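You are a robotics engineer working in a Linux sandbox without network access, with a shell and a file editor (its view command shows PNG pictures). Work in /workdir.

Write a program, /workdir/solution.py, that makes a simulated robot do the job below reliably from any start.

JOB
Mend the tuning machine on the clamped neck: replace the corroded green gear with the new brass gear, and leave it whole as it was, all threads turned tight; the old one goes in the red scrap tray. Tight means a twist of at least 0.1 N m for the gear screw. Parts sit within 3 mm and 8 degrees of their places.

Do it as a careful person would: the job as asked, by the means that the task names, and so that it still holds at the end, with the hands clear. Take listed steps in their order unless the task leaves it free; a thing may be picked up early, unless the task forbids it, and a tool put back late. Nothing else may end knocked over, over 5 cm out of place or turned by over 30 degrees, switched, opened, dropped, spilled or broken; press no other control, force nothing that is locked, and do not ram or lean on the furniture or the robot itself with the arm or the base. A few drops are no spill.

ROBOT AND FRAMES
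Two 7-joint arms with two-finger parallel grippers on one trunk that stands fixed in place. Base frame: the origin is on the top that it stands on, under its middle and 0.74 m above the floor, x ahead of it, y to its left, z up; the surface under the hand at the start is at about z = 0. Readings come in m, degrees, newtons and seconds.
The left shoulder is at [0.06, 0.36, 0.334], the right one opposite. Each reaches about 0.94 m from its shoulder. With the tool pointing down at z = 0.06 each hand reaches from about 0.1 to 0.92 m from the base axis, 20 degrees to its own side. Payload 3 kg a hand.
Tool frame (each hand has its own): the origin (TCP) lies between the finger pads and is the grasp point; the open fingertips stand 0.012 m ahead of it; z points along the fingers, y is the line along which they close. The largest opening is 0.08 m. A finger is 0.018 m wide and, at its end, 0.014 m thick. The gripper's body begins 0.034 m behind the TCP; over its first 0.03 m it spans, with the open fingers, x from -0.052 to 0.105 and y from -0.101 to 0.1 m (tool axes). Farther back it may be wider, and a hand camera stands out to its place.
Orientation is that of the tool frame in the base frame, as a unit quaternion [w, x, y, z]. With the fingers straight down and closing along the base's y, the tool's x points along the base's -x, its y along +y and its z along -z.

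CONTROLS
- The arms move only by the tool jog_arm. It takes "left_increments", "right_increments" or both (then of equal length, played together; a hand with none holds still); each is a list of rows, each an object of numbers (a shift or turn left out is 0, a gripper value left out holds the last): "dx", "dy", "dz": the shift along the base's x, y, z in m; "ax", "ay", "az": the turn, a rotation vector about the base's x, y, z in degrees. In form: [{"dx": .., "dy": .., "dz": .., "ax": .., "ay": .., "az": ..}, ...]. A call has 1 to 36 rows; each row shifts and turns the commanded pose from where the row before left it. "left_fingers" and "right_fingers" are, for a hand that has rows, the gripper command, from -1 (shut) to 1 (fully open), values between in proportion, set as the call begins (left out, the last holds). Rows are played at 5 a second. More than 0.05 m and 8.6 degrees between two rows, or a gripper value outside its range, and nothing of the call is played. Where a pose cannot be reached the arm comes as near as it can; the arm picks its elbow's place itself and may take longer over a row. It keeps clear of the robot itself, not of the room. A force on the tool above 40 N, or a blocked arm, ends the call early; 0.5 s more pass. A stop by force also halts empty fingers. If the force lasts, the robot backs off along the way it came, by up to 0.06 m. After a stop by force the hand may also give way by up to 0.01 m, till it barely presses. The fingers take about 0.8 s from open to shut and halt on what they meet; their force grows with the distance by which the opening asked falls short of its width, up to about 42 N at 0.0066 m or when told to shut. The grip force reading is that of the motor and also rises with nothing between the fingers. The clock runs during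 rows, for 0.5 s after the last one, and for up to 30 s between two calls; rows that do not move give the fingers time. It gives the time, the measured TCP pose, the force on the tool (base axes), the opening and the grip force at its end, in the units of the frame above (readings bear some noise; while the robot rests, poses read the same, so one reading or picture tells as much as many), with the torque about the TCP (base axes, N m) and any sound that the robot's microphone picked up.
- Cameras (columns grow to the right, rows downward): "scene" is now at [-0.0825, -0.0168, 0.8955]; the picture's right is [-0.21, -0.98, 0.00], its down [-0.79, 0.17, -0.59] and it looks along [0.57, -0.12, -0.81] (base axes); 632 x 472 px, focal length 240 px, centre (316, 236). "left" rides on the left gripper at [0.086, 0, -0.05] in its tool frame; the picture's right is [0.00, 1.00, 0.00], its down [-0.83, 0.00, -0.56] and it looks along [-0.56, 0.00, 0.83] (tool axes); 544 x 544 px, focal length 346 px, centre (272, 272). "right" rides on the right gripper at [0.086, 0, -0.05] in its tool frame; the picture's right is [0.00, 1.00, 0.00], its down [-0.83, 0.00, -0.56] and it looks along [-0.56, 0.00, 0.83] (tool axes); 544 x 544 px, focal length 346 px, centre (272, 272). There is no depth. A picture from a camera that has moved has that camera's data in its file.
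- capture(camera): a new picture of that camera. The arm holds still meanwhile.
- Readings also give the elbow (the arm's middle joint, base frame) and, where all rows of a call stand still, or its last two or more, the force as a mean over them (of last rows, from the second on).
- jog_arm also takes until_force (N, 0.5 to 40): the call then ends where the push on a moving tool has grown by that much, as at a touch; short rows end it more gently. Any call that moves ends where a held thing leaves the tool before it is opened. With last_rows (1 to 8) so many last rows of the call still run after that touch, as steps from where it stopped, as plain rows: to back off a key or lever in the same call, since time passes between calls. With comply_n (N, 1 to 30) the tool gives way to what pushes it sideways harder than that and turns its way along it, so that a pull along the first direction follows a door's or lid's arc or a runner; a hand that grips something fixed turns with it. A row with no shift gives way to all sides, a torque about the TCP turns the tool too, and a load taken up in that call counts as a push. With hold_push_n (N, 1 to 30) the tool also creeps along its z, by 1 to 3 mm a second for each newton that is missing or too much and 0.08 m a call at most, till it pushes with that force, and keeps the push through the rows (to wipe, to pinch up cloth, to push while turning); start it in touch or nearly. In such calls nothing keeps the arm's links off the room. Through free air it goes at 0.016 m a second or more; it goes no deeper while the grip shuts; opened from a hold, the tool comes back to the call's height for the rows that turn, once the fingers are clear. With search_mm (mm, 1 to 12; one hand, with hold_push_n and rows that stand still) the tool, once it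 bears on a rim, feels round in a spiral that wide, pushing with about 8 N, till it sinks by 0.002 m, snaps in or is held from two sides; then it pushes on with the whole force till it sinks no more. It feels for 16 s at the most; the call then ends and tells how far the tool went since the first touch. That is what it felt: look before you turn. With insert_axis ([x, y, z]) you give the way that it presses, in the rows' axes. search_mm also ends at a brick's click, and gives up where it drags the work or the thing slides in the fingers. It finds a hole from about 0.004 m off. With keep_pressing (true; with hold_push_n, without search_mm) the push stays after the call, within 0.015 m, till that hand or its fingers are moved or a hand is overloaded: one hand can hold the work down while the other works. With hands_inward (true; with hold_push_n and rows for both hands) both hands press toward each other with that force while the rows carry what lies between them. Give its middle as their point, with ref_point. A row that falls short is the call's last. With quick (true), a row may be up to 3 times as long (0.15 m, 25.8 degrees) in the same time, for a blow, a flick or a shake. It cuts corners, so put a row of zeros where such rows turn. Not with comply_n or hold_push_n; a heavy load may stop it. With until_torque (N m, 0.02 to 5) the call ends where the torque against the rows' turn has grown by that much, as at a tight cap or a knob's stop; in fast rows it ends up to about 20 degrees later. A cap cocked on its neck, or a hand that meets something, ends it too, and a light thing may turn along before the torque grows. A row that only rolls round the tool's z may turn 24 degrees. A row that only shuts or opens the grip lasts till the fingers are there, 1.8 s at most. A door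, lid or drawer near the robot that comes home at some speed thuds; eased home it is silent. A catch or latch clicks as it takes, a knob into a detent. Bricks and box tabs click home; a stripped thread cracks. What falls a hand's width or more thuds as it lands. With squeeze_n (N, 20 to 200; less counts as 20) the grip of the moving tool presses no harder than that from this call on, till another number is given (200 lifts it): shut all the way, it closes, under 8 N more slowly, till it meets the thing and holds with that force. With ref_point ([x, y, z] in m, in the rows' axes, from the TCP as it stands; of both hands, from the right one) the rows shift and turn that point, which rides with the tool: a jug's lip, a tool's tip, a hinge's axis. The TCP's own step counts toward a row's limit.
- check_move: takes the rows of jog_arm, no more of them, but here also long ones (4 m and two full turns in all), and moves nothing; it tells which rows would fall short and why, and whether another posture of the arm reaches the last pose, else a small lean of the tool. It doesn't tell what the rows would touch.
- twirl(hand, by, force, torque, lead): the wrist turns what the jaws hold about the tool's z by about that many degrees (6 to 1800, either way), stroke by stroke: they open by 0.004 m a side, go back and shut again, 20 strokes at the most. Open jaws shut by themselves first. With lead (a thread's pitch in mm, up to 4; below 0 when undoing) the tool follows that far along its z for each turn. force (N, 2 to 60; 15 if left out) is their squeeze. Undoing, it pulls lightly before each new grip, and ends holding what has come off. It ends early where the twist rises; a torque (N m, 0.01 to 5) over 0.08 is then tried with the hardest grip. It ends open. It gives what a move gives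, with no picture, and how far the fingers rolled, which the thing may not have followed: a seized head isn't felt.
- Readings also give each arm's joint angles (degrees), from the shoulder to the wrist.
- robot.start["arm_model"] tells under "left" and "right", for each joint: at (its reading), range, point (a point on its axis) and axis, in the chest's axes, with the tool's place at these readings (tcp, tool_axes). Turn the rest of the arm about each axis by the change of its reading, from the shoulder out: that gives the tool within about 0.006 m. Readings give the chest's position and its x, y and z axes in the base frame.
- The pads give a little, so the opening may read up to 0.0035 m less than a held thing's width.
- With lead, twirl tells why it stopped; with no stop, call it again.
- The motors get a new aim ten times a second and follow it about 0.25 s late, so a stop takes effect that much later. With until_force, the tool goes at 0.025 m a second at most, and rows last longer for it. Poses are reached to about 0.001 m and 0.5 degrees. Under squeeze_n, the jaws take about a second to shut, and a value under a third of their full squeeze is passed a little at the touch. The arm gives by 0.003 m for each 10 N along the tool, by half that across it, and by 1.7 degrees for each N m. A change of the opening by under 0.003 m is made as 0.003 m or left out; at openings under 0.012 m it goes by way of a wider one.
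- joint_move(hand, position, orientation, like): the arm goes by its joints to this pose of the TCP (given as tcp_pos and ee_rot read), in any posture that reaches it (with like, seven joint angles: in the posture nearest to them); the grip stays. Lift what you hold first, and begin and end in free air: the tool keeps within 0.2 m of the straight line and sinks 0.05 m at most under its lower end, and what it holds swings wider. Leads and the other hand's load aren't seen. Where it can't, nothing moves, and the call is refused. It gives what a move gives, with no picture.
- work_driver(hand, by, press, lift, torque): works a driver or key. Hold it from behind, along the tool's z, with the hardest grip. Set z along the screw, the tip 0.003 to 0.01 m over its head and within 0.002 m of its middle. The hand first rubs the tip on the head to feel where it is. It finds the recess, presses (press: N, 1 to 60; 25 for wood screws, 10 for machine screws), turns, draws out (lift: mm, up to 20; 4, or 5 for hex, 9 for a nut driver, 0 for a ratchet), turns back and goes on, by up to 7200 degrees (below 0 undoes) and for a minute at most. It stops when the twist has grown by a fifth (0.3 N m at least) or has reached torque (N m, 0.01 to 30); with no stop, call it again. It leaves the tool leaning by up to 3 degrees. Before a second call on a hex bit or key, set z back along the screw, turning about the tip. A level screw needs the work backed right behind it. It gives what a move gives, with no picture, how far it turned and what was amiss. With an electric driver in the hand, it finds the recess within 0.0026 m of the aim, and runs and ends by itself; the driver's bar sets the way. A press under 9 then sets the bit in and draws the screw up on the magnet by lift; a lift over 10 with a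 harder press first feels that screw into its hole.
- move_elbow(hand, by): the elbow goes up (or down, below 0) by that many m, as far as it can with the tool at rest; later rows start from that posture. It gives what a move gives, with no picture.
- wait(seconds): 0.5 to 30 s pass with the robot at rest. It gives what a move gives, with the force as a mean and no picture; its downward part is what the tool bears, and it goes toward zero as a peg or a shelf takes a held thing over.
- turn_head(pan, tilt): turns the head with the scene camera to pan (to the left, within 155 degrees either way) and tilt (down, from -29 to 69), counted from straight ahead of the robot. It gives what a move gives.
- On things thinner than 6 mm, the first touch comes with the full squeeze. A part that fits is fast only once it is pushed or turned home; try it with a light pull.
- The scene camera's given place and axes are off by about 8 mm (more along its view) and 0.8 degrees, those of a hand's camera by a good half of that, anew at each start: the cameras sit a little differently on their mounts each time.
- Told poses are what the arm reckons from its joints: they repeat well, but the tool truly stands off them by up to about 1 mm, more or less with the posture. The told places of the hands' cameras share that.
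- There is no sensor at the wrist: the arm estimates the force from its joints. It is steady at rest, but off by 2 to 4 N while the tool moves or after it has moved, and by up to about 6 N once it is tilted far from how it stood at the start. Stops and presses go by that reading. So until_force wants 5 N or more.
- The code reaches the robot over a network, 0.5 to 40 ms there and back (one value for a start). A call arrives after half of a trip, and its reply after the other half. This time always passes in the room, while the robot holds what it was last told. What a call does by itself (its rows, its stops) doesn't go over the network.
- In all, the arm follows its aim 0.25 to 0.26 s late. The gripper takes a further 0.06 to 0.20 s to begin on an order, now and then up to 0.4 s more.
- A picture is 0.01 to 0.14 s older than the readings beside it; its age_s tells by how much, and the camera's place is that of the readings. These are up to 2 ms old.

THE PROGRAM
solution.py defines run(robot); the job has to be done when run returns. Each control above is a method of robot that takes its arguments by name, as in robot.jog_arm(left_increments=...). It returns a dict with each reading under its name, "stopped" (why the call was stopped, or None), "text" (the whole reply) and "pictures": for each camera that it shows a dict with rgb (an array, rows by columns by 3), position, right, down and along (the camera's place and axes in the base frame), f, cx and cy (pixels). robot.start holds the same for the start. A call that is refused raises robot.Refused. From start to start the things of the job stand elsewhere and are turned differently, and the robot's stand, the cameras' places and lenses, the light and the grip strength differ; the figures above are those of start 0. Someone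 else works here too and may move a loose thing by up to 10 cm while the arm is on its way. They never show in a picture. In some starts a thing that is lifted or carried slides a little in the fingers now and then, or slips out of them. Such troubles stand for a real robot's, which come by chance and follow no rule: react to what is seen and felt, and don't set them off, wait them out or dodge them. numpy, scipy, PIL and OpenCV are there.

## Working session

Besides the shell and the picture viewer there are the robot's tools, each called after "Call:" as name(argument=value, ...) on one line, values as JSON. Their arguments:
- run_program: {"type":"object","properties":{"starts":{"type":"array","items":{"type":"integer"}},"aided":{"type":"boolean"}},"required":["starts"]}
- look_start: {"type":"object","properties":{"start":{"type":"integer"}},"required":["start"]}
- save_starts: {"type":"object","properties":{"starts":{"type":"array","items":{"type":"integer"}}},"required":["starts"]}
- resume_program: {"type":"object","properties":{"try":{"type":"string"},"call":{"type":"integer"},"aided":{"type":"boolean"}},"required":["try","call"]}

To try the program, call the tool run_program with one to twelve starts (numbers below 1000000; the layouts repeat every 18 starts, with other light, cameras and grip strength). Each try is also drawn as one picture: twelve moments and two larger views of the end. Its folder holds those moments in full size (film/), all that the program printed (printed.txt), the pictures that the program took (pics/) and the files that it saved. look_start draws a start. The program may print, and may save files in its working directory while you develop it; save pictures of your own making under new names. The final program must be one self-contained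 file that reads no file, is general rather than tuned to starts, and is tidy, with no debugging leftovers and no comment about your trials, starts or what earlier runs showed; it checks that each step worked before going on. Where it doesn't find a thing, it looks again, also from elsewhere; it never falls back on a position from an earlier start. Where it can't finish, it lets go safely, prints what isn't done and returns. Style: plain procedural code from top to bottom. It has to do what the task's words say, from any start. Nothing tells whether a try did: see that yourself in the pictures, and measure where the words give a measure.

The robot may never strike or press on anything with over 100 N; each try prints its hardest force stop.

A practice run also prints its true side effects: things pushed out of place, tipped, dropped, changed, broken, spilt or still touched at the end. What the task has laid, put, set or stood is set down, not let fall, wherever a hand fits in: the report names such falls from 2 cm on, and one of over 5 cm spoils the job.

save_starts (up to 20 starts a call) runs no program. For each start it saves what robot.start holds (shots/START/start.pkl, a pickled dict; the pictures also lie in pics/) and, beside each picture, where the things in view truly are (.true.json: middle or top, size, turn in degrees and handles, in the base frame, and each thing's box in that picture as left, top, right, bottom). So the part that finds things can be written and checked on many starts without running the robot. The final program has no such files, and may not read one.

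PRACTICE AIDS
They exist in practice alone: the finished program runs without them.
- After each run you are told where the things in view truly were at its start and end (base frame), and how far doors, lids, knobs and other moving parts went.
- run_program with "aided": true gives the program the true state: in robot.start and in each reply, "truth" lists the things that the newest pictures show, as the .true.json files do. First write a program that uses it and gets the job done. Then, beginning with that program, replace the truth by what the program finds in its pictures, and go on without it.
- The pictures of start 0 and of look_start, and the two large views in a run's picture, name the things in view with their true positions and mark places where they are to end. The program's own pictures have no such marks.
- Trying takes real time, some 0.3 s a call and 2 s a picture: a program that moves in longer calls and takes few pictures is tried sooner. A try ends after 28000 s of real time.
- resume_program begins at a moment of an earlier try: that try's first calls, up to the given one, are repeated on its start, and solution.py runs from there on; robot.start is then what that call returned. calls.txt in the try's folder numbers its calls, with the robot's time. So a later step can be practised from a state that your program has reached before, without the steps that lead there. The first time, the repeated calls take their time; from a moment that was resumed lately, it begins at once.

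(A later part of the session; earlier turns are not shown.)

```bash
cd /workdir; ls; ls src dev; wc -l src/*.py; cat dev/build.sh; cat src/a_head.py src/b_move.py
```

```text
dev
pics
runs
shots
solution.py
src
start0
dev:
L
build.sh
cal.pkl
calrep.py
cases.py
det.py
drv0.py
drv1.py
e1.py
e10.py
e11.py
e12.py
e13.py
e2.py
e3.py
e4.py
e5.py
e6.py
e7.py
e8.py
e9.py
f1.py
fallback_025.py
full.py
lib0.py
lib1.py
meas.py
meas2.py
mos.py
mounts.pkl
off.py
pull.py
sub.py
tq.py
wrap.py

src:
a_head.py
b_move.py
c_cam.py
d_fit.py
e_find.py
f_room.py
g_parts.py
h_carry.py
i_screw.py
z_run.py
  113 src/a_head.py
   86 src/b_move.py
  142 src/c_cam.py
  108 src/d_fit.py
   86 src/e_find.py
  176 src/f_room.py
  169 src/g_parts.py
  168 src/h_carry.py
   55 src/i_screw.py
  130 src/z_run.py
 1233 total
#!/bin/bash
# build.sh            -> final program ; build.sh dev/x.py -> sources + wrapper + x
cd /workdir
if [ -z "$1" ]; then cat src/*.py > solution.py; else cat src/*.py dev/wrap.py "$@" > solution.py; fi
python -c "import ast;ast.parse(open('/workdir/solution.py').read())" && wc -l solution.py
"""Replace the corroded green gear of a tuning machine with the new brass one.

The right hand does the work and its camera does the looking. Lengths are in
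metres and angles in degrees. Places are in the room's frame, which is the base
frame as the calibrated camera sees it. A part's pose is a pair (place, axes);
the hand's is a place, a yaw and a tilt about the line along which it closes.
The machine's frame has its origin on the table under the green gear's post,
with y along the neck toward the head's end.
"""
from contextlib import suppress
from itertools import islice, product

import cv2
import numpy as np
from scipy.optimize import least_squares
from scipy.spatial.transform import Rotation

UP = np.array([0.0, 0.0, 1.0])
NONE = np.zeros(3)

# The hand, in its tool frame. A box is (x from, to, y from, to, z from, to).
FINGERTIP, FINGER_HALF_WIDTH, WIDE_OPEN = 0.012, 0.009, 0.08
CAMERA_PLACE = np.array([0.086, 0.0, -0.05])
CAMERA_LEAN = 34.25  # with the tool tilted by this much the camera looks straight down
YAW_RANGE = (-55, 195)  # well inside the wrist's limits
HAND_BOXES = [(-0.027, 0.027, -0.105, 0.105, -0.05, -0.032), (-0.034, 0.034, -0.105, 0.105, -0.115, -0.045),
              (-0.054, -0.028, -0.018, 0.018, -0.086, -0.043), (0.03, 0.112, -0.02, 0.02, -0.092, -0.043),
              (-0.047, 0.047, -0.047, 0.047, -0.25, -0.11)]
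SHOULDER, FOREARM_RADIUS = np.array([0.06, -0.36, 0.334]), 0.055

SAFE_HEIGHT = 0.35  # the hand clears everything on the table from here up
SURVEY_HEIGHT = 0.46  # the camera's, with the hand above the safe height
TRAVEL_MARGIN = 0.014  # leaves room for a part in the jaws
TILTS = (0, -12, 15, 30, 45)  # those tried where the hand is cramped
TOUCH = 6  # newtons
SCREW_OPENING = 0.019
ATTEMPTS = 8
LEAST_SCORE = {"old gear": 0.3, "new gear": 0.3, "washer": 0.5}  # a worse fit is not the part
STILL_THERE = 0.3  # the least score of a part that is seen again where it was

# The parts' sizes.
GEAR_RADIUS, GEAR_ROOT, GEAR_HOLE, GEAR_THICK, GEAR_TEETH = 0.014, 0.012, 0.0106, 0.008, 20
WASHER_RADIUS, WASHER_THICK = 0.009, 0.004
HEAD_RADIUS, HEAD_THICK, SHANK_RADIUS, SHANK_LENGTH = 0.0055, 0.004, 0.003, 0.009
THREAD_LENGTH, THREAD_STROKES = 0.004, 7  # from the thread's mouth to the seat
SLOW_STROKES = 8  # each one draws the seated screw a little tighter
TRAY_FLOOR, TRAY_RIM = 0.004, 0.022
SIZES = {"old gear": (GEAR_RADIUS, GEAR_THICK), "new gear": (GEAR_RADIUS, GEAR_THICK),
         "washer": (WASHER_RADIUS, WASHER_THICK)}

# The headstock, in the machine's frame: its four posts, and the small screws that hold their plates.
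MACHINE_UNDERSIDE, PLATE_TOP = 0.04, 0.062
GEAR_TOP = PLATE_TOP + GEAR_THICK
WASHER_TOP = GEAR_TOP + WASHER_THICK
HEAD_TOP = WASHER_TOP + HEAD_THICK
POSTS = np.array([[x, y, 0.0] for x in (0, 0.046) for y in (0, 0.070)])
PLATE_SCREWS = np.array([post + [x, y, 0.0629] for post in POSTS for x in (-0.015, 0.015) for y in (-0.0261, 0.0187)])
MACHINE_BOXES = [(-0.022, 0.068, -0.052, 0.113, MACHINE_UNDERSIDE, PLATE_TOP),  # the headstock
                 (0, 0.046, -0.16, -0.05, 0.02, 0.066), (-0.018, 0.062, -0.142, -0.098, 0, 0.076),  # neck and clamp
                 *[(-0.016, 0.062, y - 0.022, y - 0.0135, PLATE_TOP, 0.071) for y in (0, 0.070)],  # the worms
                 *[(-0.04, 0.086, y - 0.02, y - 0.016, 0.064, 0.069) for y in (0, 0.070)]]  # their shafts
KEYS = np.array([[x, y - 0.018, 0.067] for x in (-0.055, 0.101) for y in (0, 0.070)])
KEY_RADIUS, KEY_THICK = 0.0155, 0.006

# Where parts are sought: x and y in the machine's frame, the camera's distance and the hand's tilt.
SEARCH_VIEWS = ((-0.15, 0, 0.25, CAMERA_LEAN), (-0.04, 0.02, 0.17, -10), (-0.01, 0.02, 0.25, CAMERA_LEAN),
                (-0.2, 0.1, 0.25, CAMERA_LEAN), (-0.2, -0.08, 0.25, CAMERA_LEAN), (-0.03, -0.07, 0.17, -10),
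                (-0.03, 0.12, 0.17, 0), (-0.32, 0.03, 0.25, CAMERA_LEAN))

HAND = {}  # the right hand's latest readings
ROOM = {}  # what has been measured of the room and of the camera


class Unfinished(Exception):
    """The job cannot be carried on."""


def unit(v):
    return np.asarray(v, float) / np.linalg.norm(v)


def turned(axis, degrees):
    return Rotation.from_euler(axis, degrees, degrees=True).as_matrix()


def wrapped(angle, period):
    return (angle + period / 2) % period - period / 2


def at_height(place, z):
    return np.array([place[0], place[1], z])


def flat_distance(a, b):
    return np.linalg.norm((np.asarray(a) - b)[..., :2], axis=-1)


def heading(axes):
    return np.degrees(np.arctan2(axes[1, 0], axes[0, 0]))


def lean(axes):
    """The angle between a part's own axis and the upright."""
    return np.degrees(np.arccos(np.clip(axes[2, 2], -1, 1)))


def machine_to_room(points):
    return ROOM["origin"] + np.asarray(points) @ turned("z", ROOM["heading"]).T


def room_to_machine(points):
    return (np.asarray(points) - ROOM["origin"]) @ turned("z", ROOM["heading"])


# -------------------------------------------------------------- moving the hand

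def hand_axes(yaw, tilt):
    return turned("yz", [tilt, yaw]) @ np.diag([-1.0, 1.0, -1.0])


def note(reply):
    """Keep a reply's readings; True if its call ran to the end."""
    axes = Rotation.from_quat(np.roll(reply["right_ee_rot"], -1)).as_matrix()
    middle = np.mean(YAW_RANGE)
    yaw = middle + wrapped(np.degrees(np.arctan2(-axes[0, 1], axes[1, 1])) - middle, 360)
    back = -turned("z", -yaw) @ axes[:, 2]
    HAND.update(place=np.array(reply["right_tcp_pos"]) + ROOM["offset"], axes=axes, yaw=yaw,
                tilt=np.degrees(np.arctan2(back[0], back[2])), gap=reply["right_finger_gap"], stopped=reply.get("stopped"))
    return not HAND["stopped"]


def row(shift=NONE, turn=NONE):
    return dict(zip(("dx", "dy", "dz", "ax", "ay", "az"), map(float, np.r_[shift, turn])))


def jog(robot, rows, **options):
    return all(note(robot.jog_arm(right_increments=rows[k:k + 36], **options)) for k in range(0, len(rows), 36))


def grip(robot, gap):
    """Drive the jaws to this opening; a stop by force halts them, so they are told again."""
    return any(jog(robot, [row()] * 2, right_fingers=float(np.clip(gap / 0.04 - 1, -1, 1))) for _ in range(3))


def poses_between(start, goal, step):
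    """Hand poses on the straight way from one to another, the first left out."""
    count = max(1, np.linalg.norm(goal[0] - start[0]) / step, np.hypot(goal[1] - start[1], goal[2] - start[2]) / 7.5)
    return [tuple(a + (b - a) * part for a, b in zip(start, goal))
            for part in np.linspace(0, 1, int(np.ceil(count)) + 1)[1:]]


def hand_pose():
    return HAND["place"], HAND["yaw"], HAND["tilt"]


def rows_through(poses):
    rows, place, axes = [], HAND["place"], HAND["axes"]
    for goal, yaw, tilt in poses:
        rows.append(row(goal - place, Rotation.from_matrix(hand_axes(yaw, tilt) @ axes.T).as_rotvec(degrees=True)))
        place, axes = goal, hand_axes(yaw, tilt)
    return rows


def move(robot, pose, step=0.025, **options):
    """Go straight to a pose; True if the hand got there."""
    return (jog(robot, rows_through(poses_between(hand_pose(), pose, step)), **options)
            and np.linalg.norm(HAND["place"] - pose[0]) < 0.008)


def rows_along(shift, step):
    count = max(1, int(np.ceil(np.linalg.norm(shift) / step)))
    return [row(np.asarray(shift) / count)] * count


def slide(robot, shift, step=0.025, **options):
    """Shift the hand without turning it; True if nothing stopped it."""
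    return jog(robot, rows_along(shift, step), **options)


def ease(robot, shift, slow=0.004):
    """Shift the hand, the last stretch slowly, till it touches something; True if it touched nothing."""
    last = unit(shift) * min(slow, np.linalg.norm(shift))
    return jog(robot, rows_along(shift - last, 0.003) + rows_along(last, 0.0007), until_force=TOUCH)


def in_reach(robot, pose):
    poses = poses_between(hand_pose(), pose, 0.05)
    reply = robot.check_move(right_increments=rows_through(poses[::-1][::1 + len(poses) // 30][::-1]))
    return not any("fall short" in key for key in reply)


def park_left_hand(robot):
    """Up, and out to its own side."""
    place = np.array(robot.start["left_tcp_pos"])
    for goal in (at_height(place, max(place[2], SAFE_HEIGHT)), np.array([0.45, 0.38, SAFE_HEIGHT])):
        count = 1 + int(np.linalg.norm(goal - place) / 0.04)
        note(robot.jog_arm(left_increments=[row((goal - place) / count)] * count))
        place = goal
```

```bash
cd /workdir; cat src/c_cam.py src/d_fit.py src/e_find.py
```

```text
# ------------------------------------------------------------------ the camera

def make_view(picture):
    axes = Rotation.from_matrix(np.array([picture["right"], picture["down"], picture["along"]], float).T).as_matrix()
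    return {"rgb": (picture["rgb"] * ROOM["white"]).astype(np.float32), "place": np.array(picture["position"], float),
            "axes": axes, "f": float(picture["f"]), "middle": np.array([picture["cx"], picture["cy"]], float) - 0.5,
            "tool": axes @ turned("xz", [-CAMERA_LEAN, 90]).T, "gap": HAND["gap"], "reading": HAND["place"] - ROOM["offset"]}


def take_view(robot):
    note(robot.wait(seconds=0.5))
    return make_view(robot.capture(camera="right")["pictures"]["right"])


def camera(view, mount=None):
    """Place and axes of a view, corrected by the mount: the camera's shift and turn on the hand, and the arm's sag."""
    mount = ROOM["mount"] if mount is None else mount
    return (view["place"] + view["axes"] @ mount[:3] + mount[6] * UP,
            view["axes"] @ Rotation.from_rotvec(mount[3:6]).as_matrix())


def tool_place(view):
    """Where the hand was in this view; steadier than its reading."""
    return view["place"] + (ROOM["mount"][6] - ROOM["droop"]) * UP - view["tool"] @ CAMERA_PLACE


def project(view, points, mount=None):
    place, axes = camera(view, mount)
    local = (np.asarray(points) - place) @ axes
    return view["f"] * local[..., :2] / np.maximum(local[..., 2:], 1e-3) + view["middle"]


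def rays(view, pixels):
    place, axes = camera(view)
    flat = (np.asarray(pixels, float) - view["middle"]) / view["f"]
    return place, np.concatenate([flat, np.ones_like(flat[..., :1])], -1) @ axes.T


def on_level(view, pixels, z):
    """Where the pixels' rays meet the level z."""
    place, way = rays(view, pixels)
    return place + way * (z - place[2]) / np.minimum(way[..., 2:], -1e-6)


def crossing(views, pixels):
    """The point nearest to one ray of each view, and by how many pixels it misses them."""
    left, right = np.zeros((3, 3)), np.zeros(3)
    for view, pixel in zip(views, pixels):
        place, way = rays(view, pixel)
        across = np.eye(3) - np.outer(unit(way), unit(way))
        left, right = left + across, right + across @ place
    point = np.linalg.lstsq(left, right, rcond=None)[0]
    return point, max(np.linalg.norm(project(view, point) - pixel) for view, pixel in zip(views, pixels))


def level_grid(centre, reach, cell):
    steps = np.arange(-round(reach / cell), round(reach / cell) + 1) * cell
    x, y = np.meshgrid(steps, steps, indexing="ij")
    return np.dstack([x, y, np.zeros_like(x)]) + centre


def sample(image, pixels):
    """The image's values at a 2-D array of pixel positions; 0 outside it."""
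    pixels = np.asarray(pixels, np.float32)
    return cv2.remap(np.asarray(image, np.float32), pixels[..., 0], pixels[..., 1], cv2.INTER_LINEAR)


def blurred(image, sigma):
    return cv2.GaussianBlur(image, (0, 0), sigma)


def disc(diameter):
    return cv2.getStructuringElement(cv2.MORPH_ELLIPSE, (diameter, diameter))


def corners(box):
    return np.array([[x, y, z] for x in box[0:2] for y in box[2:4] for z in box[4:6]])


def disc_points(middle, radius, thick):
    rings = np.vstack([circle(radius, 24), circle(radius / 2, 8)])
    return np.array([middle + [x, y, z] for x, y in rings for z in (-thick / 2, thick / 2)])


def machine_bodies():
    return [corners(box) for box in MACHINE_BOXES] + [disc_points(key, KEY_RADIUS, KEY_THICK) for key in KEYS]


def finger_boxes(gap):
    boxes = []
    for half, thick, back, front in ((FINGER_HALF_WIDTH, 0.014, -0.006, FINGERTIP), (0.011, 0.027, -0.036, -0.006)):
        for side in (-1, 1):
            boxes.append((-half, half, *sorted((side * gap / 2, side * (gap / 2 + thick))), back, front))
    return boxes


def uncovered(view, bodies):
    """0 where the picture shows one of these convex bodies, each given by its points, and 1 elsewhere."""
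    mask = np.ones(view["rgb"].shape[:2], np.uint8)
    for points in bodies:
        outline = np.clip(project(view, points), -1e4, 1e4)
        cv2.fillConvexPoly(mask, cv2.convexHull(np.round(outline).astype(np.int32)), 0)
    return cv2.erode(mask, disc(5), borderValue=0).astype(np.float32)


def unhidden(view, z=np.inf):
    """1 where the picture shows the level z, 0 where the fingers or the machine hide it."""
    low = z < MACHINE_UNDERSIDE
    if ("shown", low) not in view:
        bodies = [tool_place(view) + corners(box) @ view["tool"].T for box in finger_boxes(view["gap"])]
        view["shown", low] = uncovered(view, bodies + [machine_to_room(body) for body in machine_bodies() if low])
    return view["shown", low]


def colour(view, name):
    """A mask of the picture's green, red or yellow places."""
    red, green, blue = np.moveaxis(blurred(view["rgb"], 0.8), 2, 0)

    def over(a, b):
        return (a - b) / (a + b + 20)

    if name == "green":
        return (over(green, red) > 0.065) & (over(green, blue) > 0.005)
    if name == "red":
        return (over(red, green) > 0.16) & (over(green, blue) < 0.3 * over(red, green))
    return (over(green, blue) > 0.12) & (over(red, green) > -0.03) & (over(red, green) < 0.7 * over(green, blue))


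def blobs(mask, join, least):
    """The pixels of each patch of a mask, largest first; patches up to join pixels apart count as one."""
    mask = mask.astype(np.uint8)
    count, labels = cv2.connectedComponents(cv2.dilate(mask, disc(join)))
    sizes = np.bincount(labels[mask > 0], minlength=count)
    return [np.argwhere((labels == k) & (mask > 0))[:, ::-1].astype(np.float32)
            for k in np.argsort(-sizes) if sizes[k] >= least]


def outline_middle(pixels):
    moments = cv2.moments(cv2.convexHull(pixels))
    return np.array([moments["m10"], moments["m01"]]) / moments["m00"] if moments["m00"] else pixels.mean(0)


# ------------------------------------------------- fitting parts to the pictures
# A shape is an array with a row for each point on the part's edges: its place, its direction,
# the normals of the two faces that meet there, and 1 where the edge shows only as a silhouette.

def ring_edges(outline, z, up):
    """The edges of a flat face with this outline (anticlockwise round the material), facing up (1) or down (-1)."""
    ahead = np.roll(outline, -1, 0)
    along = (ahead - outline) / np.linalg.norm(ahead - outline, axis=1)[:, None]
    zero = np.zeros(len(outline))
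    return np.column_stack([(outline + ahead) / 2, zero + z, along, zero, along[:, 1], -along[:, 0], zero,
                            zero, zero, zero + up, zero])


def circle(radius, count):
    angles = np.arange(count) * 2 * np.pi / count
    return radius / np.cos(np.pi / count) * np.column_stack([np.cos(angles), np.sin(angles)])


def side_edges(radius, levels, count=24):
    """The lines along a cylinder's side, of which two at a time show as its silhouette."""
    faces = np.column_stack([circle(np.cos(np.pi / count), count), np.zeros(count)])
    return np.array([[*(radius * unit(a + b) + z * UP), *UP, *a, *b, 1]
                     for a, b in zip(faces, np.roll(faces, -1, 0)) for z in levels])


def cylinder_edges(radius, bottom, top, count):
    return np.vstack([ring_edges(circle(radius, count), top, 1), ring_edges(circle(radius, count * 2 // 3), bottom, -1),
                      side_edges(radius, np.linspace(bottom, top, 4)[1:3])])


def gear_shape(with_teeth):
    """About the gear's middle, with the square hole along x and y."""
    tooth = ((-0.38, GEAR_ROOT), (-0.11, GEAR_RADIUS), (0.11, GEAR_RADIUS), (0.38, GEAR_ROOT))
    polar = np.array([((k + part) * 2 * np.pi / GEAR_TEETH, r) for k in range(GEAR_TEETH) for part, r in tooth])
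    rim = polar[:, 1:] * np.column_stack([np.cos(polar[:, 0]), np.sin(polar[:, 0])])
    side = np.column_stack([np.linspace(-0.5, 0.5, 11)[:-1], np.full(10, 0.5)]) * GEAR_HOLE
    square = np.vstack([side @ turned("z", -90 * k)[:2, :2].T for k in range(4)])
    return np.vstack([ring_edges(rim if with_teeth else circle((GEAR_ROOT + GEAR_RADIUS) / 2, 48), GEAR_THICK / 2, 1),
                      ring_edges(square, GEAR_THICK / 2, 1)])


# The washer and the screw's head lie about their middles; their upper edges are bevelled.
GEAR, BLURRED_GEAR = gear_shape(True), gear_shape(False)
WASHER = cylinder_edges(WASHER_RADIUS - 0.0002, -0.0015, 0.0012, 48)
HEAD = cylinder_edges(HEAD_RADIUS - 0.0002, -0.0015, 0.0013, 36)
SCREW = np.vstack([HEAD, side_edges(SHANK_RADIUS, -HEAD_THICK / 2 - np.linspace(0.001, 0.005, 6))])


def edge_image(view, blur):
    """For each pixel the colour gradients' products xx, xy and yy."""
    if ("edges", blur) not in view:
        levels = blurred(np.log(view["rgb"] + 20), blur)
        x, y = (cv2.Sobel(levels, cv2.CV_32F, *order, scale=blur / 6.4) for order in ((1, 0), (0, 1)))
        view["edges", blur] = np.dstack([(x * x).mean(2), (x * y).mean(2), (y * y).mean(2)])
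    return view["edges", blur]


def edge_scores(shape, views, places, axes, blur=0):
    """For each of many poses, how well the shape's visible edges lie on edges of the pictures (0 to about 1)."""
    def carried(columns):
        return shape[:, columns:columns + 3] @ np.swapaxes(axes, -1, -2)

    points = places[:, None] + carried(0)
    along, one, other = carried(3), carried(6), carried(9)
    total, count = 0, 0
    for view in views:
        sight = camera(view)[0] - points
        first, second = (sight * one).sum(-1) > 0, (sight * other).sum(-1) > 0
        visible = np.where(shape[:, 12] > 0, first != second, first | second)
        pixels, distance = project(view, points), np.linalg.norm(sight[0, 0])
        way = project(view, points + 1e-4 * along) - pixels
        x, y = np.moveaxis(way / (np.linalg.norm(way, axis=-1, keepdims=True) + 1e-9), -1, 0)
        image = edge_image(view, max(0.8, round(2 * blur * view["f"] / distance) / 2))
        xx, xy, yy = np.moveaxis(sample(image, pixels), -1, 0)
        lengthwise = np.maximum(xx * x * x + 2 * xy * x * y + yy * y * y, 0)
        contrast = np.sqrt(np.maximum(xx + yy - lengthwise, 0)) - np.sqrt(lengthwise)
        shown = sample(unhidden(view, places[0, 2]), pixels)
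        if shape is not SCREW:  # seen edge-on, a flat part would fit any straight line
            shown *= np.clip((sight[:, :1] @ axes[:, :, 2:])[:, 0] / distance / 0.25 - 1, 0, 1)
        total = total + (visible * shown * contrast / (np.abs(contrast) + 0.04)).sum(1)
        count = count + (visible * (0.3 + 0.7 * shown)).sum(1)
    return total / (count + 1e-9)


def fit_shape(shape, views, pose, shift, turn, blur=0):
    """The best pose within these shifts along and turns about the pose's own axes, and its score."""
    def poses(moves):
        moves = moves * np.r_[shift, np.radians(turn)]
        return pose[0] + moves[:, :3] @ pose[1].T, pose[1] @ Rotation.from_rotvec(moves[:, 3:]).as_matrix()

    random = np.random.default_rng(0)
    moves = np.vstack([np.zeros(6), random.uniform(-1, 1, (700, 6))])
    for kept in (40, 30, 24, 20, 16, 12, 12, 10, 8, 8, 1):  # the best are kept and bred with each other
        scores = edge_scores(shape, views, *poses(moves), blur)
        best = moves[np.argsort(-scores)[:kept]]
        a, b, c = best[random.integers(kept, size=(3, 130))]
        moves = np.vstack([best, np.clip(a + 0.6 * (b - c) + random.normal(0, 0.02, a.shape), -1, 1)])
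    places, axes = poses(best)
    return (places[0], axes[0]), scores.max()


def fit_part(name, views, pose, shift, turn):
    """Like fit_shape, first in blurred pictures and then in sharp ones."""
    rough, sharp = (WASHER, WASHER) if name == "washer" else (BLURRED_GEAR, GEAR)
    pose, _ = fit_shape(rough, views, pose, shift, turn, blur=0.001)
    return fit_shape(sharp, views, pose, np.minimum(shift, 0.002), np.minimum(turn, 7))


# ------------------------------------------------------ measuring the headstock

def green_rings(view):
    """The pixel at the middle of each green patch that has the size of a gear on its post."""
    found = []
    for pixels in blobs(colour(view, "green"), 7, 25):
        flat = on_level(view, pixels, GEAR_TOP)[:, :2].astype(np.float32)
        width, length = sorted(cv2.minAreaRect(flat * 1000)[1])
        if 12 < width and 18 < length < 45:
            found.append(outline_middle(pixels))
    return found


def plate_screws_seen(view, reach, swing=0, scales=(1,)):
    """Numbers and pixels of the plate screws, sought as a pattern of dark dots within reach of where it is expected."""
    cell = 0.00025
    grid = level_grid(machine_to_room(PLATE_SCREWS.mean(0)), 0.08 + 0.0022 * swing, cell)
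    pixels = project(view, grid)
    levels = blurred(np.log(sample(view["rgb"].mean(2), pixels) + 15), 1.0)
    dark = cv2.morphologyEx(levels, cv2.MORPH_BLACKHAT, disc(17))
    dots = (blurred(dark, 2.5) - blurred(dark, 7)) * sample(unhidden(view), pixels)
    votes, n, best = np.clip(cv2.dilate(dots, disc(3)), 0, 0.08), round(reach / cell), (-1, None)
    for yaw, scale in product(range(-swing, swing + 1), scales):
        pattern = machine_to_room(scale * PLATE_SCREWS @ turned("z", yaw).T)
        cells = np.round((pattern - grid[0, 0])[:, :2] / cell).astype(int)
        total = blurred(sum(votes[i - n:i + n + 1, j - n:j + n + 1] for i, j in cells), 1.5)
        if total.max() > best[0]:
            best = total.max(), cells + np.unravel_index(total.argmax(), total.shape) - n
    numbers, found = [], []
    for number, (i, j) in enumerate(best[1]):
        near = dots[i - 5:i + 6, j - 5:j + 6]
        a, b = np.unravel_index(near.argmax(), near.shape)
        if near[a, b] > 0.03 and 0 < a < 10 and 0 < b < 10:
            fine = [(after - before) / (2 * (2 * peak - before - after) + 1e-9)
                    for before, peak, after in (near[a - 1:a + 2, b], near[a, b - 1:b + 2])]
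            numbers.append(number)
            found.append(project(view, grid[i + a - 5, j + b - 5] + np.r_[fine, 0] * cell))
    return numbers, np.reshape(found, (-1, 2))


def calibrate(views):
    """Fit the machine's frame and the camera's mount to close views; True if they agree."""
    ring_middle = (GEAR_TOP - GEAR_THICK / 4) * UP
    rings = []
    for view in views:
        expected = project(view, ROOM["origin"] + ring_middle)
        near = [pixel for pixel in green_rings(view) if np.linalg.norm(pixel - expected) < 100]
        rings += [(view, near[0])] if near else []
    if len(rings) < 4:
        return False

    def ring_misses(x):
        mount = np.r_[x[:3], NONE, 0]
        misses = [project(view, np.r_[x[3:], 0] + ring_middle, mount) - pixel for view, pixel in rings]
        return np.concatenate(misses + [x[:3] / 0.004])

    rough = least_squares(ring_misses, np.r_[NONE, ROOM["origin"][:2]], loss="soft_l1", f_scale=2, x_scale=1e-3).x
    ROOM.update(mount=np.r_[rough[:3], NONE, 0], origin=np.r_[rough[3:], 0], heading=0.0)

    def screw_misses(x, seen):
        screws = np.r_[x[7:9], 0] + PLATE_SCREWS @ turned("z", np.degrees(x[9])).T
        return np.concatenate([(project(view, screws[numbers], x[:7]) - pixels).ravel()
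                               for view, (numbers, pixels) in zip(views, seen)] + [x[3:6] / 0.02])

    for reach, swing, stretch in ((0.006, 20, 12), (0.003, 1, 2), (0.0015, 0, 0)):
        scales = 1 + 0.0125 * np.arange(-stretch, stretch + 1)
        seen = [plate_screws_seen(view, reach, swing, scales) for view in views]
        start = np.r_[ROOM["mount"], ROOM["origin"][:2], np.radians(ROOM["heading"])]
        start = least_squares(screw_misses, start, args=(seen,), loss="soft_l1", x_scale=1e-3).x
        fit = least_squares(screw_misses, start, args=(seen,), loss="cauchy", f_scale=0.7, x_scale=1e-3)
        ROOM.update(mount=fit.x[:7], origin=np.r_[fit.x[7:9], 0], heading=np.degrees(fit.x[9]))
    ROOM["offset"] = np.mean([tool_place(view) - view["reading"] for view in views], 0)
    agreeing = np.linalg.norm(fit.fun[:-3].reshape(-1, 2), axis=1) < 1.5
    return agreeing.sum() >= 6 * len(views) and agreeing.mean() > 0.65


def post_seen(view):
    """The post's place on the table as this very view shows it, which cancels the arm's error in this posture."""
    numbers, pixels = plate_screws_seen(view, 0.0015)
    if len(numbers) < 4:
        return ROOM["origin"]
    screws = machine_to_room(PLATE_SCREWS[numbers])
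    return ROOM["origin"] + least_squares(lambda x: np.r_[(project(view, screws + x) - pixels).ravel(), x / 0.001],
                                          NONE, loss="cauchy", f_scale=0.7, x_scale=1e-3).x
```

```bash
cd /workdir; cat src/f_room.py src/g_parts.py
```

```text
# ------------------------------------------------------- keeping clear of things
# An obstacle is an array of small balls, a row for each: its middle and its radius.

def as_balls(points, radius):
    return np.column_stack([points, np.full(len(points), radius)])


def all_obstacles():
    return np.vstack([np.zeros((0, 4)), *ROOM["obstacles"].values()])


def box_points(box):
    """Points on a box's faces."""
    steps = [np.linspace(low, high, 2 + int((high - low) / 0.005)) for low, high in zip(box[::2], box[1::2])]
    points = np.stack(np.meshgrid(*steps), -1).reshape(-1, 3)
    return points[(np.isclose(points, box[::2]) | np.isclose(points, box[1::2])).any(1)]


def machine_points():
    points = [box_points(box) for box in MACHINE_BOXES] + [disc_points(key, KEY_RADIUS, KEY_THICK) for key in KEYS]
    for post in POSTS[1:]:
        for radius, thick, top in ((GEAR_RADIUS, GEAR_THICK, GEAR_TOP), (WASHER_RADIUS, WASHER_THICK, WASHER_TOP),
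                                   (HEAD_RADIUS, HEAD_THICK, HEAD_TOP)):
            points.append(disc_points(post + (top - thick / 2) * UP, radius, thick))
    return machine_to_room(np.vstack(points + [disc_points((PLATE_TOP + GEAR_THICK / 2) * UP, 0.005, GEAR_THICK)]))


def stereo_points(views):
    """Points on whatever shows a pattern in the first view, by trying each height against the other views."""
    details = []
    for view in views:
        levels = np.log(view["rgb"].mean(2) + 20)
        details.append(np.dstack([blurred(levels, 1.2) - blurred(levels, 4), unhidden(view)]))
    pixels = np.dstack(np.meshgrid(*[np.arange(0, count, 2) for count in views[0]["rgb"].shape[1::-1]]))
    own, shown = np.moveaxis(sample(details[0], pixels), -1, 0)
    top = camera(views[0])[0][2]
    heights = top - 1 / np.linspace(1 / (top + 0.01), 1 / (top - 0.3), 90)
    scores = np.ones((len(heights), *own.shape), np.float32)
    for k, z in enumerate(heights):
        for view, detail in zip(views[1:], details[1:]):
            other, also_shown = np.moveaxis(sample(detail, project(view, on_level(views[0], pixels, z))), -1, 0)
            alike = 2 * blurred(own * other, 3) / (blurred(own * own + other * other, 3) + 1e-4)
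            scores[k] = np.minimum(scores[k], alike * shown * also_shown)
    best, level = scores.max(0), scores.argmax(0)
    rival = (scores * (np.abs(np.arange(len(heights))[:, None, None] - level) > 4)).max(0)
    sure = (best > 0.75) & (rival < best - 0.15) & (np.abs(own) > 0.02)
    return on_level(views[0], pixels[sure], heights[level[sure], None])


def map_obstacles(view_sets):
    """The machine from its known shape, and all other tall things from the pictures."""
    points = np.vstack([stereo_points(views) for views in view_sets])
    x, y, z = room_to_machine(points).T
    points = points[(z > 0.035) & ~((x > -0.1) & (y > -0.16) & (z < 0.1))]
    cells, counts = np.unique(np.round(points / 0.008), axis=0, return_counts=True)
    ROOM["obstacles"].update(machine=as_balls(machine_points(), 0.001), tall=as_balls(cells[counts >= 3] * 0.008, 0.007))


def forearm_points(place, axes):
    """Points inside the wrist and the forearm, which leave the hand's axis toward the elbow."""
    top = place - 0.21 * axes[:, 2]
    elbow = SHOULDER + 0.3 * UP + 0.3 * (top - SHOULDER) * [1, 1, 0]
    side = unit(np.cross(axes[:, 2], elbow - top))
    wrist = top + 0.088 * np.cross(side, axes[:, 2])
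    return np.array([wrist + along * unit(elbow - wrist) + aside * side for along in (0, 0.07, 0.14)
                     for aside in (-0.06, 0, 0.06)])


def clearance(pose, gap, floor=0.0):
    """The least room round the hand in this pose, up to 0.02. The fingers alone may come near the level floor."""
    place, axes, enough = pose[0], hand_axes(*pose[1:]), 0.02
    balls, arm = all_obstacles(), forearm_points(place, axes)
    boxes = np.array(HAND_BOXES + finger_boxes(gap))
    low, high = boxes[:, None, ::2], boxes[:, None, 1::2]
    local = (balls[:, :3] - place) @ axes
    near = (balls[:, 2] > floor) & ((local > low.min(0) - 2 * enough) & (local < high.max(0) + 2 * enough)).all(1)
    to_hand = np.linalg.norm(np.maximum(np.maximum(low - local[near], local[near] - high), 0), axis=-1) - balls[near, 3]
    tall = balls[balls[:, 2] > arm[:, 2].min() - FOREARM_RADIUS - 2 * enough]
    to_arm = np.linalg.norm(arm[:, None] - tall[:, :3], axis=-1) - FOREARM_RADIUS - tall[:, 3]
    body = boxes[:len(HAND_BOXES)].reshape(-1, 3, 2)
    to_floor = place[2] + (body * axes[2, :, None]).min(2).sum(1).min() - floor - 0.002
    return min(to_hand.min(initial=enough), to_arm.min(initial=enough), to_floor)


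def travel(robot, goal):
    """Go to a pose in free air: up, across at the lowest level that is clear, and down."""
    def lifted(pose):
        return (at_height(pose[0], max(level, pose[0][2])), *pose[1:])

    start = hand_pose()
    for level in np.arange(min(start[0][2], goal[0][2]), SAFE_HEIGHT + 0.01, 0.01).tolist() or [SAFE_HEIGHT]:
        if all(clearance(pose, HAND["gap"]) > TRAVEL_MARGIN
               for pose in [lifted(start)] + poses_between(lifted(start), lifted(goal), 0.012)):
            break
    return ((level <= start[0][2] or move(robot, lifted(start))) and move(robot, lifted(goal))
            and (level <= goal[0][2] or move(robot, goal, 0.005, until_force=10)))


def rise(robot):
    move(robot, (at_height(HAND["place"], max(HAND["place"][2], SAFE_HEIGHT)), HAND["yaw"], HAND["tilt"]))


def look(robot, target, distance, yaw=0, tilt=CAMERA_LEAN):
    """A view of the target from this distance, or from farther back where the hand needs the room."""
    axes = hand_axes(yaw, tilt)
    for distance in np.arange(distance, distance + 0.3, 0.01):
        pose = (target - axes @ (CAMERA_PLACE + distance * turned("y", -CAMERA_LEAN)[:, 2]), yaw, tilt)
        if clearance(pose, HAND["gap"]) > TRAVEL_MARGIN:
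            break
    travel(robot, pose)
    return take_view(robot)


def way_in(pose, gap, floor):
    """A place from which the hand can come straight to this pose, itself open to above; None if there is none."""
    back = -hand_axes(*pose[1:])[:, 2]
    sideways = turned("z", pose[1])[:, 0] * np.copysign(1, pose[2] or -1)
    for way in (0.035 * UP, 0.045 * back, 0.045 * sideways + 0.012 * UP):
        path = [way * part for part in np.linspace(0, 1, 8)] + [way + z * UP for z in np.arange(0.01, 0.15, 0.01)]
        if all(clearance((pose[0] + shift, *pose[1:]), gap, floor) >= 0 for shift in path):
            return pose[0] + way
    return None


# --------------------------------------------------------- surveying the work place

def find_green_gears(robot):
    """Yield each place where something like the green gear is seen from high over the table."""
    for x, y in ((0.5, -0.14), (0.5, 0.08), (0.5, -0.36), (0.68, -0.14), (0.32, -0.14)):
        view = look(robot, np.array([x, y, 0]), SURVEY_HEIGHT)
        grey = np.median(view["rgb"][60:360, 150:400].reshape(-1, 3), 0)
        ROOM["white"] = ROOM["white"] * grey.mean() / grey
        view["rgb"] *= grey.mean() / grey
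        for pixel in sorted(green_rings(view), key=lambda pixel: np.linalg.norm(pixel - view["middle"])):
            yield on_level(view, pixel, GEAR_TOP)


def stereo_views(robot, middle):
    return [look(robot, ROOM["origin"] + middle + shift, SURVEY_HEIGHT) for shift in (NONE, [0, -0.04, 0], [-0.04, 0, 0])]


def stands_on_post(views):
    """Whether these views agree on a green ring at the height of a gear on its post."""
    nearest = []
    for view in views:
        expected = project(view, ROOM["origin"] + GEAR_TOP * UP)
        nearest += sorted(green_rings(view), key=lambda pixel: np.linalg.norm(pixel - expected))[:1]
    if len(nearest) < len(views):
        return False
    place, miss = crossing(views, nearest)
    return miss < 4 and abs(place[2] - GEAR_TOP) < 0.04 and flat_distance(place, ROOM["origin"]) < 0.03


def survey(robot):
    """Find the machine, map what stands round it and calibrate the camera on it."""
    park_left_hand(robot)
    grip(robot, WIDE_OPEN)
    rise(robot)
    for place in find_green_gears(robot):
        ROOM.update(origin=at_height(place, 0), heading=0.0, mount=np.zeros(7))
        near = stereo_views(robot, [-0.06, -0.11, 0])
        if not stands_on_post(near):
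            continue
        far = stereo_views(robot, [-0.26, -0.14, 0])
        map_obstacles([near, far])
        top = ROOM["origin"] + GEAR_TOP * UP
        views = [look(robot, top, distance, yaw, tilt) for distance, yaw, tilt in
                 ((0.15, 0, CAMERA_LEAN), (0.16, -30, 0), (0.2, 20, 0), (0.16, 60, 0), (0.15, 90, CAMERA_LEAN),
                  (0.16, 110, 0), (0.2, 150, 0), (0.16, 185, 0))]
        if calibrate(views):
            map_obstacles([near, far])
            return
        rise(robot)
    raise Unfinished("no green gear was found on a headstock")


# ------------------------------------------------------------ finding the parts

def round_spots(view, radius, z):
    """The places on a level where the picture best shows a circle of this radius, with their scores."""
    cell = 0.0007
    grid = level_grid(on_level(view, view["middle"], z), 0.2, cell)
    pixels = project(view, grid)
    levels = blurred(np.log(sample(view["rgb"], pixels) + 20), 1.4)
    x, y = (cv2.Sobel(levels, cv2.CV_32F, *order, scale=1 / 8) for order in ((0, 1), (1, 0)))
    weight = cv2.erode(sample(unhidden(view, z), pixels), disc(7)) / ((x * x + y * y).mean(2) + 0.02 ** 2)
    offsets = level_grid(NONE, radius + 2 * cell, cell)
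    ring = np.exp(-((np.linalg.norm(offsets, axis=2) - radius) / cell) ** 2)
    doubled = 2 * np.arctan2(offsets[..., 1], offsets[..., 0])
    scores = (cv2.filter2D((x * x - y * y).mean(2) * weight, -1, ring * np.cos(doubled))
              + cv2.filter2D((2 * x * y).mean(2) * weight, -1, ring * np.sin(doubled))) / ring.sum()
    peaks = (scores == cv2.dilate(scores, disc(15))) & (scores > 0.2)
    return list(zip(scores[peaks], grid[peaks]))


def greenness(views, place):
    """The green share of the upper face of a gear at this place."""
    face = place + np.column_stack([circle(0.0105, 24), np.full(24, GEAR_THICK / 2)])
    return max(sample(colour(view, "green"), project(view, face[None])).mean() for view in views)


def part_of_machine(place):
    """Whether a round thing at this place is a key, or belongs to one of the other posts."""
    local = room_to_machine(place)
    return place[2] > MACHINE_UNDERSIDE and (flat_distance(POSTS[1:], local).min() < 0.005
                                             or flat_distance(KEYS, local).min() < 0.012)


def floor_under(place):
    return PLATE_TOP if place[2] > PLATE_TOP - 0.005 else TRAY_FLOOR if depth_in_tray(place) > 0 else 0


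def resting_pose(name, views, place):
    """The pose of a part that lies near this place, level or leaning, and its score."""
    radius, thick = SIZES[name]
    spin = 0 if name == "washer" else 45
    pose, score = fit_part(name, views, (place, np.eye(3)), (0.002, 0.002, 0.009), (0, 0, spin))
    leaning, leaning_score = fit_part(name, views, pose, (0.002, 0.002, 0.005), (35, 35, spin / 2))
    lowest = leaning[0][2] - thick / 2 * leaning[1][2, 2] - radius * np.sin(np.radians(lean(leaning[1])))
    if leaning_score > score + 0.06 and lean(leaning[1]) > 8 and -0.002 < lowest - floor_under(leaning[0]) < 0.012:
        return leaning, leaning_score
    bottom = pose[0][2] - thick / 2
    level = GEAR_TOP if abs(bottom - GEAR_TOP) < 0.003 else floor_under(pose[0])
    if level == PLATE_TOP and bottom > level + 0.003:  # on some other part of the machine
        return pose, score
    return fit_part(name, views, (at_height(pose[0], level + thick / 2), pose[1]), (0.002, 0.002, 0), (0, 0, spin / 10))


def likely_places(name, views):
    """Places on the table and on the headstock where the views show a round thing of the part's size, the best first."""
    radius, thick = SIZES[name]
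    ring = ring_edges(circle(radius - 0.0007, 40), thick / 2, 1)
    found = []
    for view in views:
        for level in (0.002 + thick, PLATE_TOP + 0.004 + thick):
            for _, spot in sorted(round_spots(view, radius - 0.0007, level), key=lambda spot: -spot[0])[:12]:
                tops = on_level(view, project(view, spot), level + np.linspace(-0.008, 0.016, 25)[:, None])
                scores = edge_scores(ring, views, tops - thick / 2 * UP, np.tile(np.eye(3), (len(tops), 1, 1)), blur=0.001)
                found.append((-scores.max(), *(tops[scores.argmax()] - thick / 2 * UP)))
    return np.reshape(sorted(found), (-1, 4))[:, 1:]


def part_in_views(name, views, first, least):
    """The part's pose, or None if nothing in these views fits it with the least score. The places first are tried first."""
    tried, best = [], (None, least)
    for place in [*first, *likely_places(name, views)]:
        if (part_of_machine(place) or any(np.linalg.norm(place - other) < 0.005 for other in tried)
                or name != "washer" and (greenness(views, place) > 0.3) != (name == "old gear")):
            continue
        tried.append(place)
        pose, score = resting_pose(name, views, place)
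        if score > best[1] and not part_of_machine(pose[0]):
            best = pose, score
        if len(tried) == 7 or best[1] > LEAST_SCORE[name] + 0.1:
            break
    return best[0]


def keep_part(name, pose):
    radius, thick = SIZES[name]
    ROOM["places"][name] = pose[0]
    ROOM["obstacles"][name] = as_balls(np.vstack([disc_points(pose[0], radius, thick), pose[0] + 0.011 * UP]), 0.001)


def glimpses(robot, name):
    """Yield places where the part may be: where it was last, then what wider views suggest."""
    if name in ROOM["places"]:
        yield ROOM["places"][name]
    for x, y, distance, tilt in SEARCH_VIEWS:
        target = machine_to_room([x, y, 0])
        sides = sorted((-0.03, 0.03), key=lambda side: abs(target[1] + side - HAND["place"][1]))
        views = [look(robot, target + [0, side, 0], distance, 0, tilt) for side in sides]
        pose = part_in_views(name, views, [], 0.85 * LEAST_SCORE[name])
        if pose is not None:
            yield pose[0]


def locate(robot, name):
    """The part's pose, and the close views that show it."""
    grip(robot, WIDE_OPEN)
    for place in glimpses(robot, name):
        for _ in range(3):
            views = [look(robot, place + [0, side, 0], 0.16, 0, tilt)
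                     for side, tilt in ((0.03, CAMERA_LEAN), (-0.03, CAMERA_LEAN), (0, 0))]
            pose = part_in_views(name, views, [place], LEAST_SCORE[name])
            if pose is None:
                break
            if flat_distance(pose[0], place) < 0.025:
                keep_part(name, pose)
                return pose, views
            place = pose[0]
    raise Unfinished(f"the {name} is nowhere to be seen")


def screw_in_washer(views, washer):
    """The pose of the screw's head over this washer, and its score."""
    standing = (washer[0] + (SHANK_LENGTH - 0.001) * washer[1][:, 2], washer[1])
    return fit_shape(SCREW, views, standing, (0.002, 0.002, 0.003), (10, 10, 0))


def tray_in_view(view):
    """Keep the tray's middle, axes and half sizes if this view shows it whole enough."""
    for pixels in blobs(colour(view, "red"), 9, 500)[:3]:
        middle, size, angle = cv2.minAreaRect(on_level(view, pixels, TRAY_RIM - 0.002)[:, :2].astype(np.float32) * 1000)
        if 70 < min(size) < 92 and 90 < max(size) < 114:
            middle, axes, (x, y) = np.r_[middle, 0] / 1000, turned("z", angle), np.array(size) / 2000 - 0.002
            walls = box_points((-x, x, -y, y, 0, TRAY_RIM - 0.002))
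            walls = walls[np.isclose(np.abs(walls[:, :2]), (x, y)).any(1)]
            ROOM["tray"] = middle, axes, np.array([x, y])
            ROOM["obstacles"]["tray"] = as_balls(middle + walls @ axes.T, 0.004)
            return True
    return False


def find_tray(robot):
    """Look down on the work place; the view also tells where the table is."""
    grip(robot, WIDE_OPEN)
    for x, y in ((-0.15, 0), (-0.08, 0.05), (-0.25, 0.05), (-0.15, -0.1), (-0.15, 0.15)):
        view = look(robot, machine_to_room([x, y, 0]), 0.32)
        if tray_in_view(view):
            return view
    raise Unfinished("the red tray is nowhere to be seen")


def depth_in_tray(place):
    """How far inside the tray's walls a place lies; below 0 outside."""
    middle, axes, half = ROOM["tray"]
    return (half - np.abs((place - middle) @ axes)[..., :2]).min(-1)


def free_spots(view):
    """Places on the open table where the upright hand has room, the nearest to the post first."""
    spots = level_grid(machine_to_room([-0.17, 0, 0]), 0.16, 0.02).reshape(-1, 3)
    around = spots[:, None] + np.column_stack([circle(0.06, 12), np.zeros(12)])
    grey = blurred(view["rgb"].mean(2), 2)
    spots = spots[sample(grey, project(view, around)).min(1) > 0.4 * np.median(grey[60:360, 150:400])]
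    balls = all_obstacles()[:, :3]
    costs = []
    for spot in spots[depth_in_tray(spots) < 0]:
        room = flat_distance(balls, spot).min()
        if room > 0.025 and clearance((spot + FINGERTIP * UP, ROOM["heading"], 0), 0.04) > 0.008:
            costs.append((flat_distance(spot, ROOM["origin"]) + 3 * max(0.06 - room, 0), *spot))
    return np.reshape(sorted(costs), (-1, 4))[:, 1:]
```

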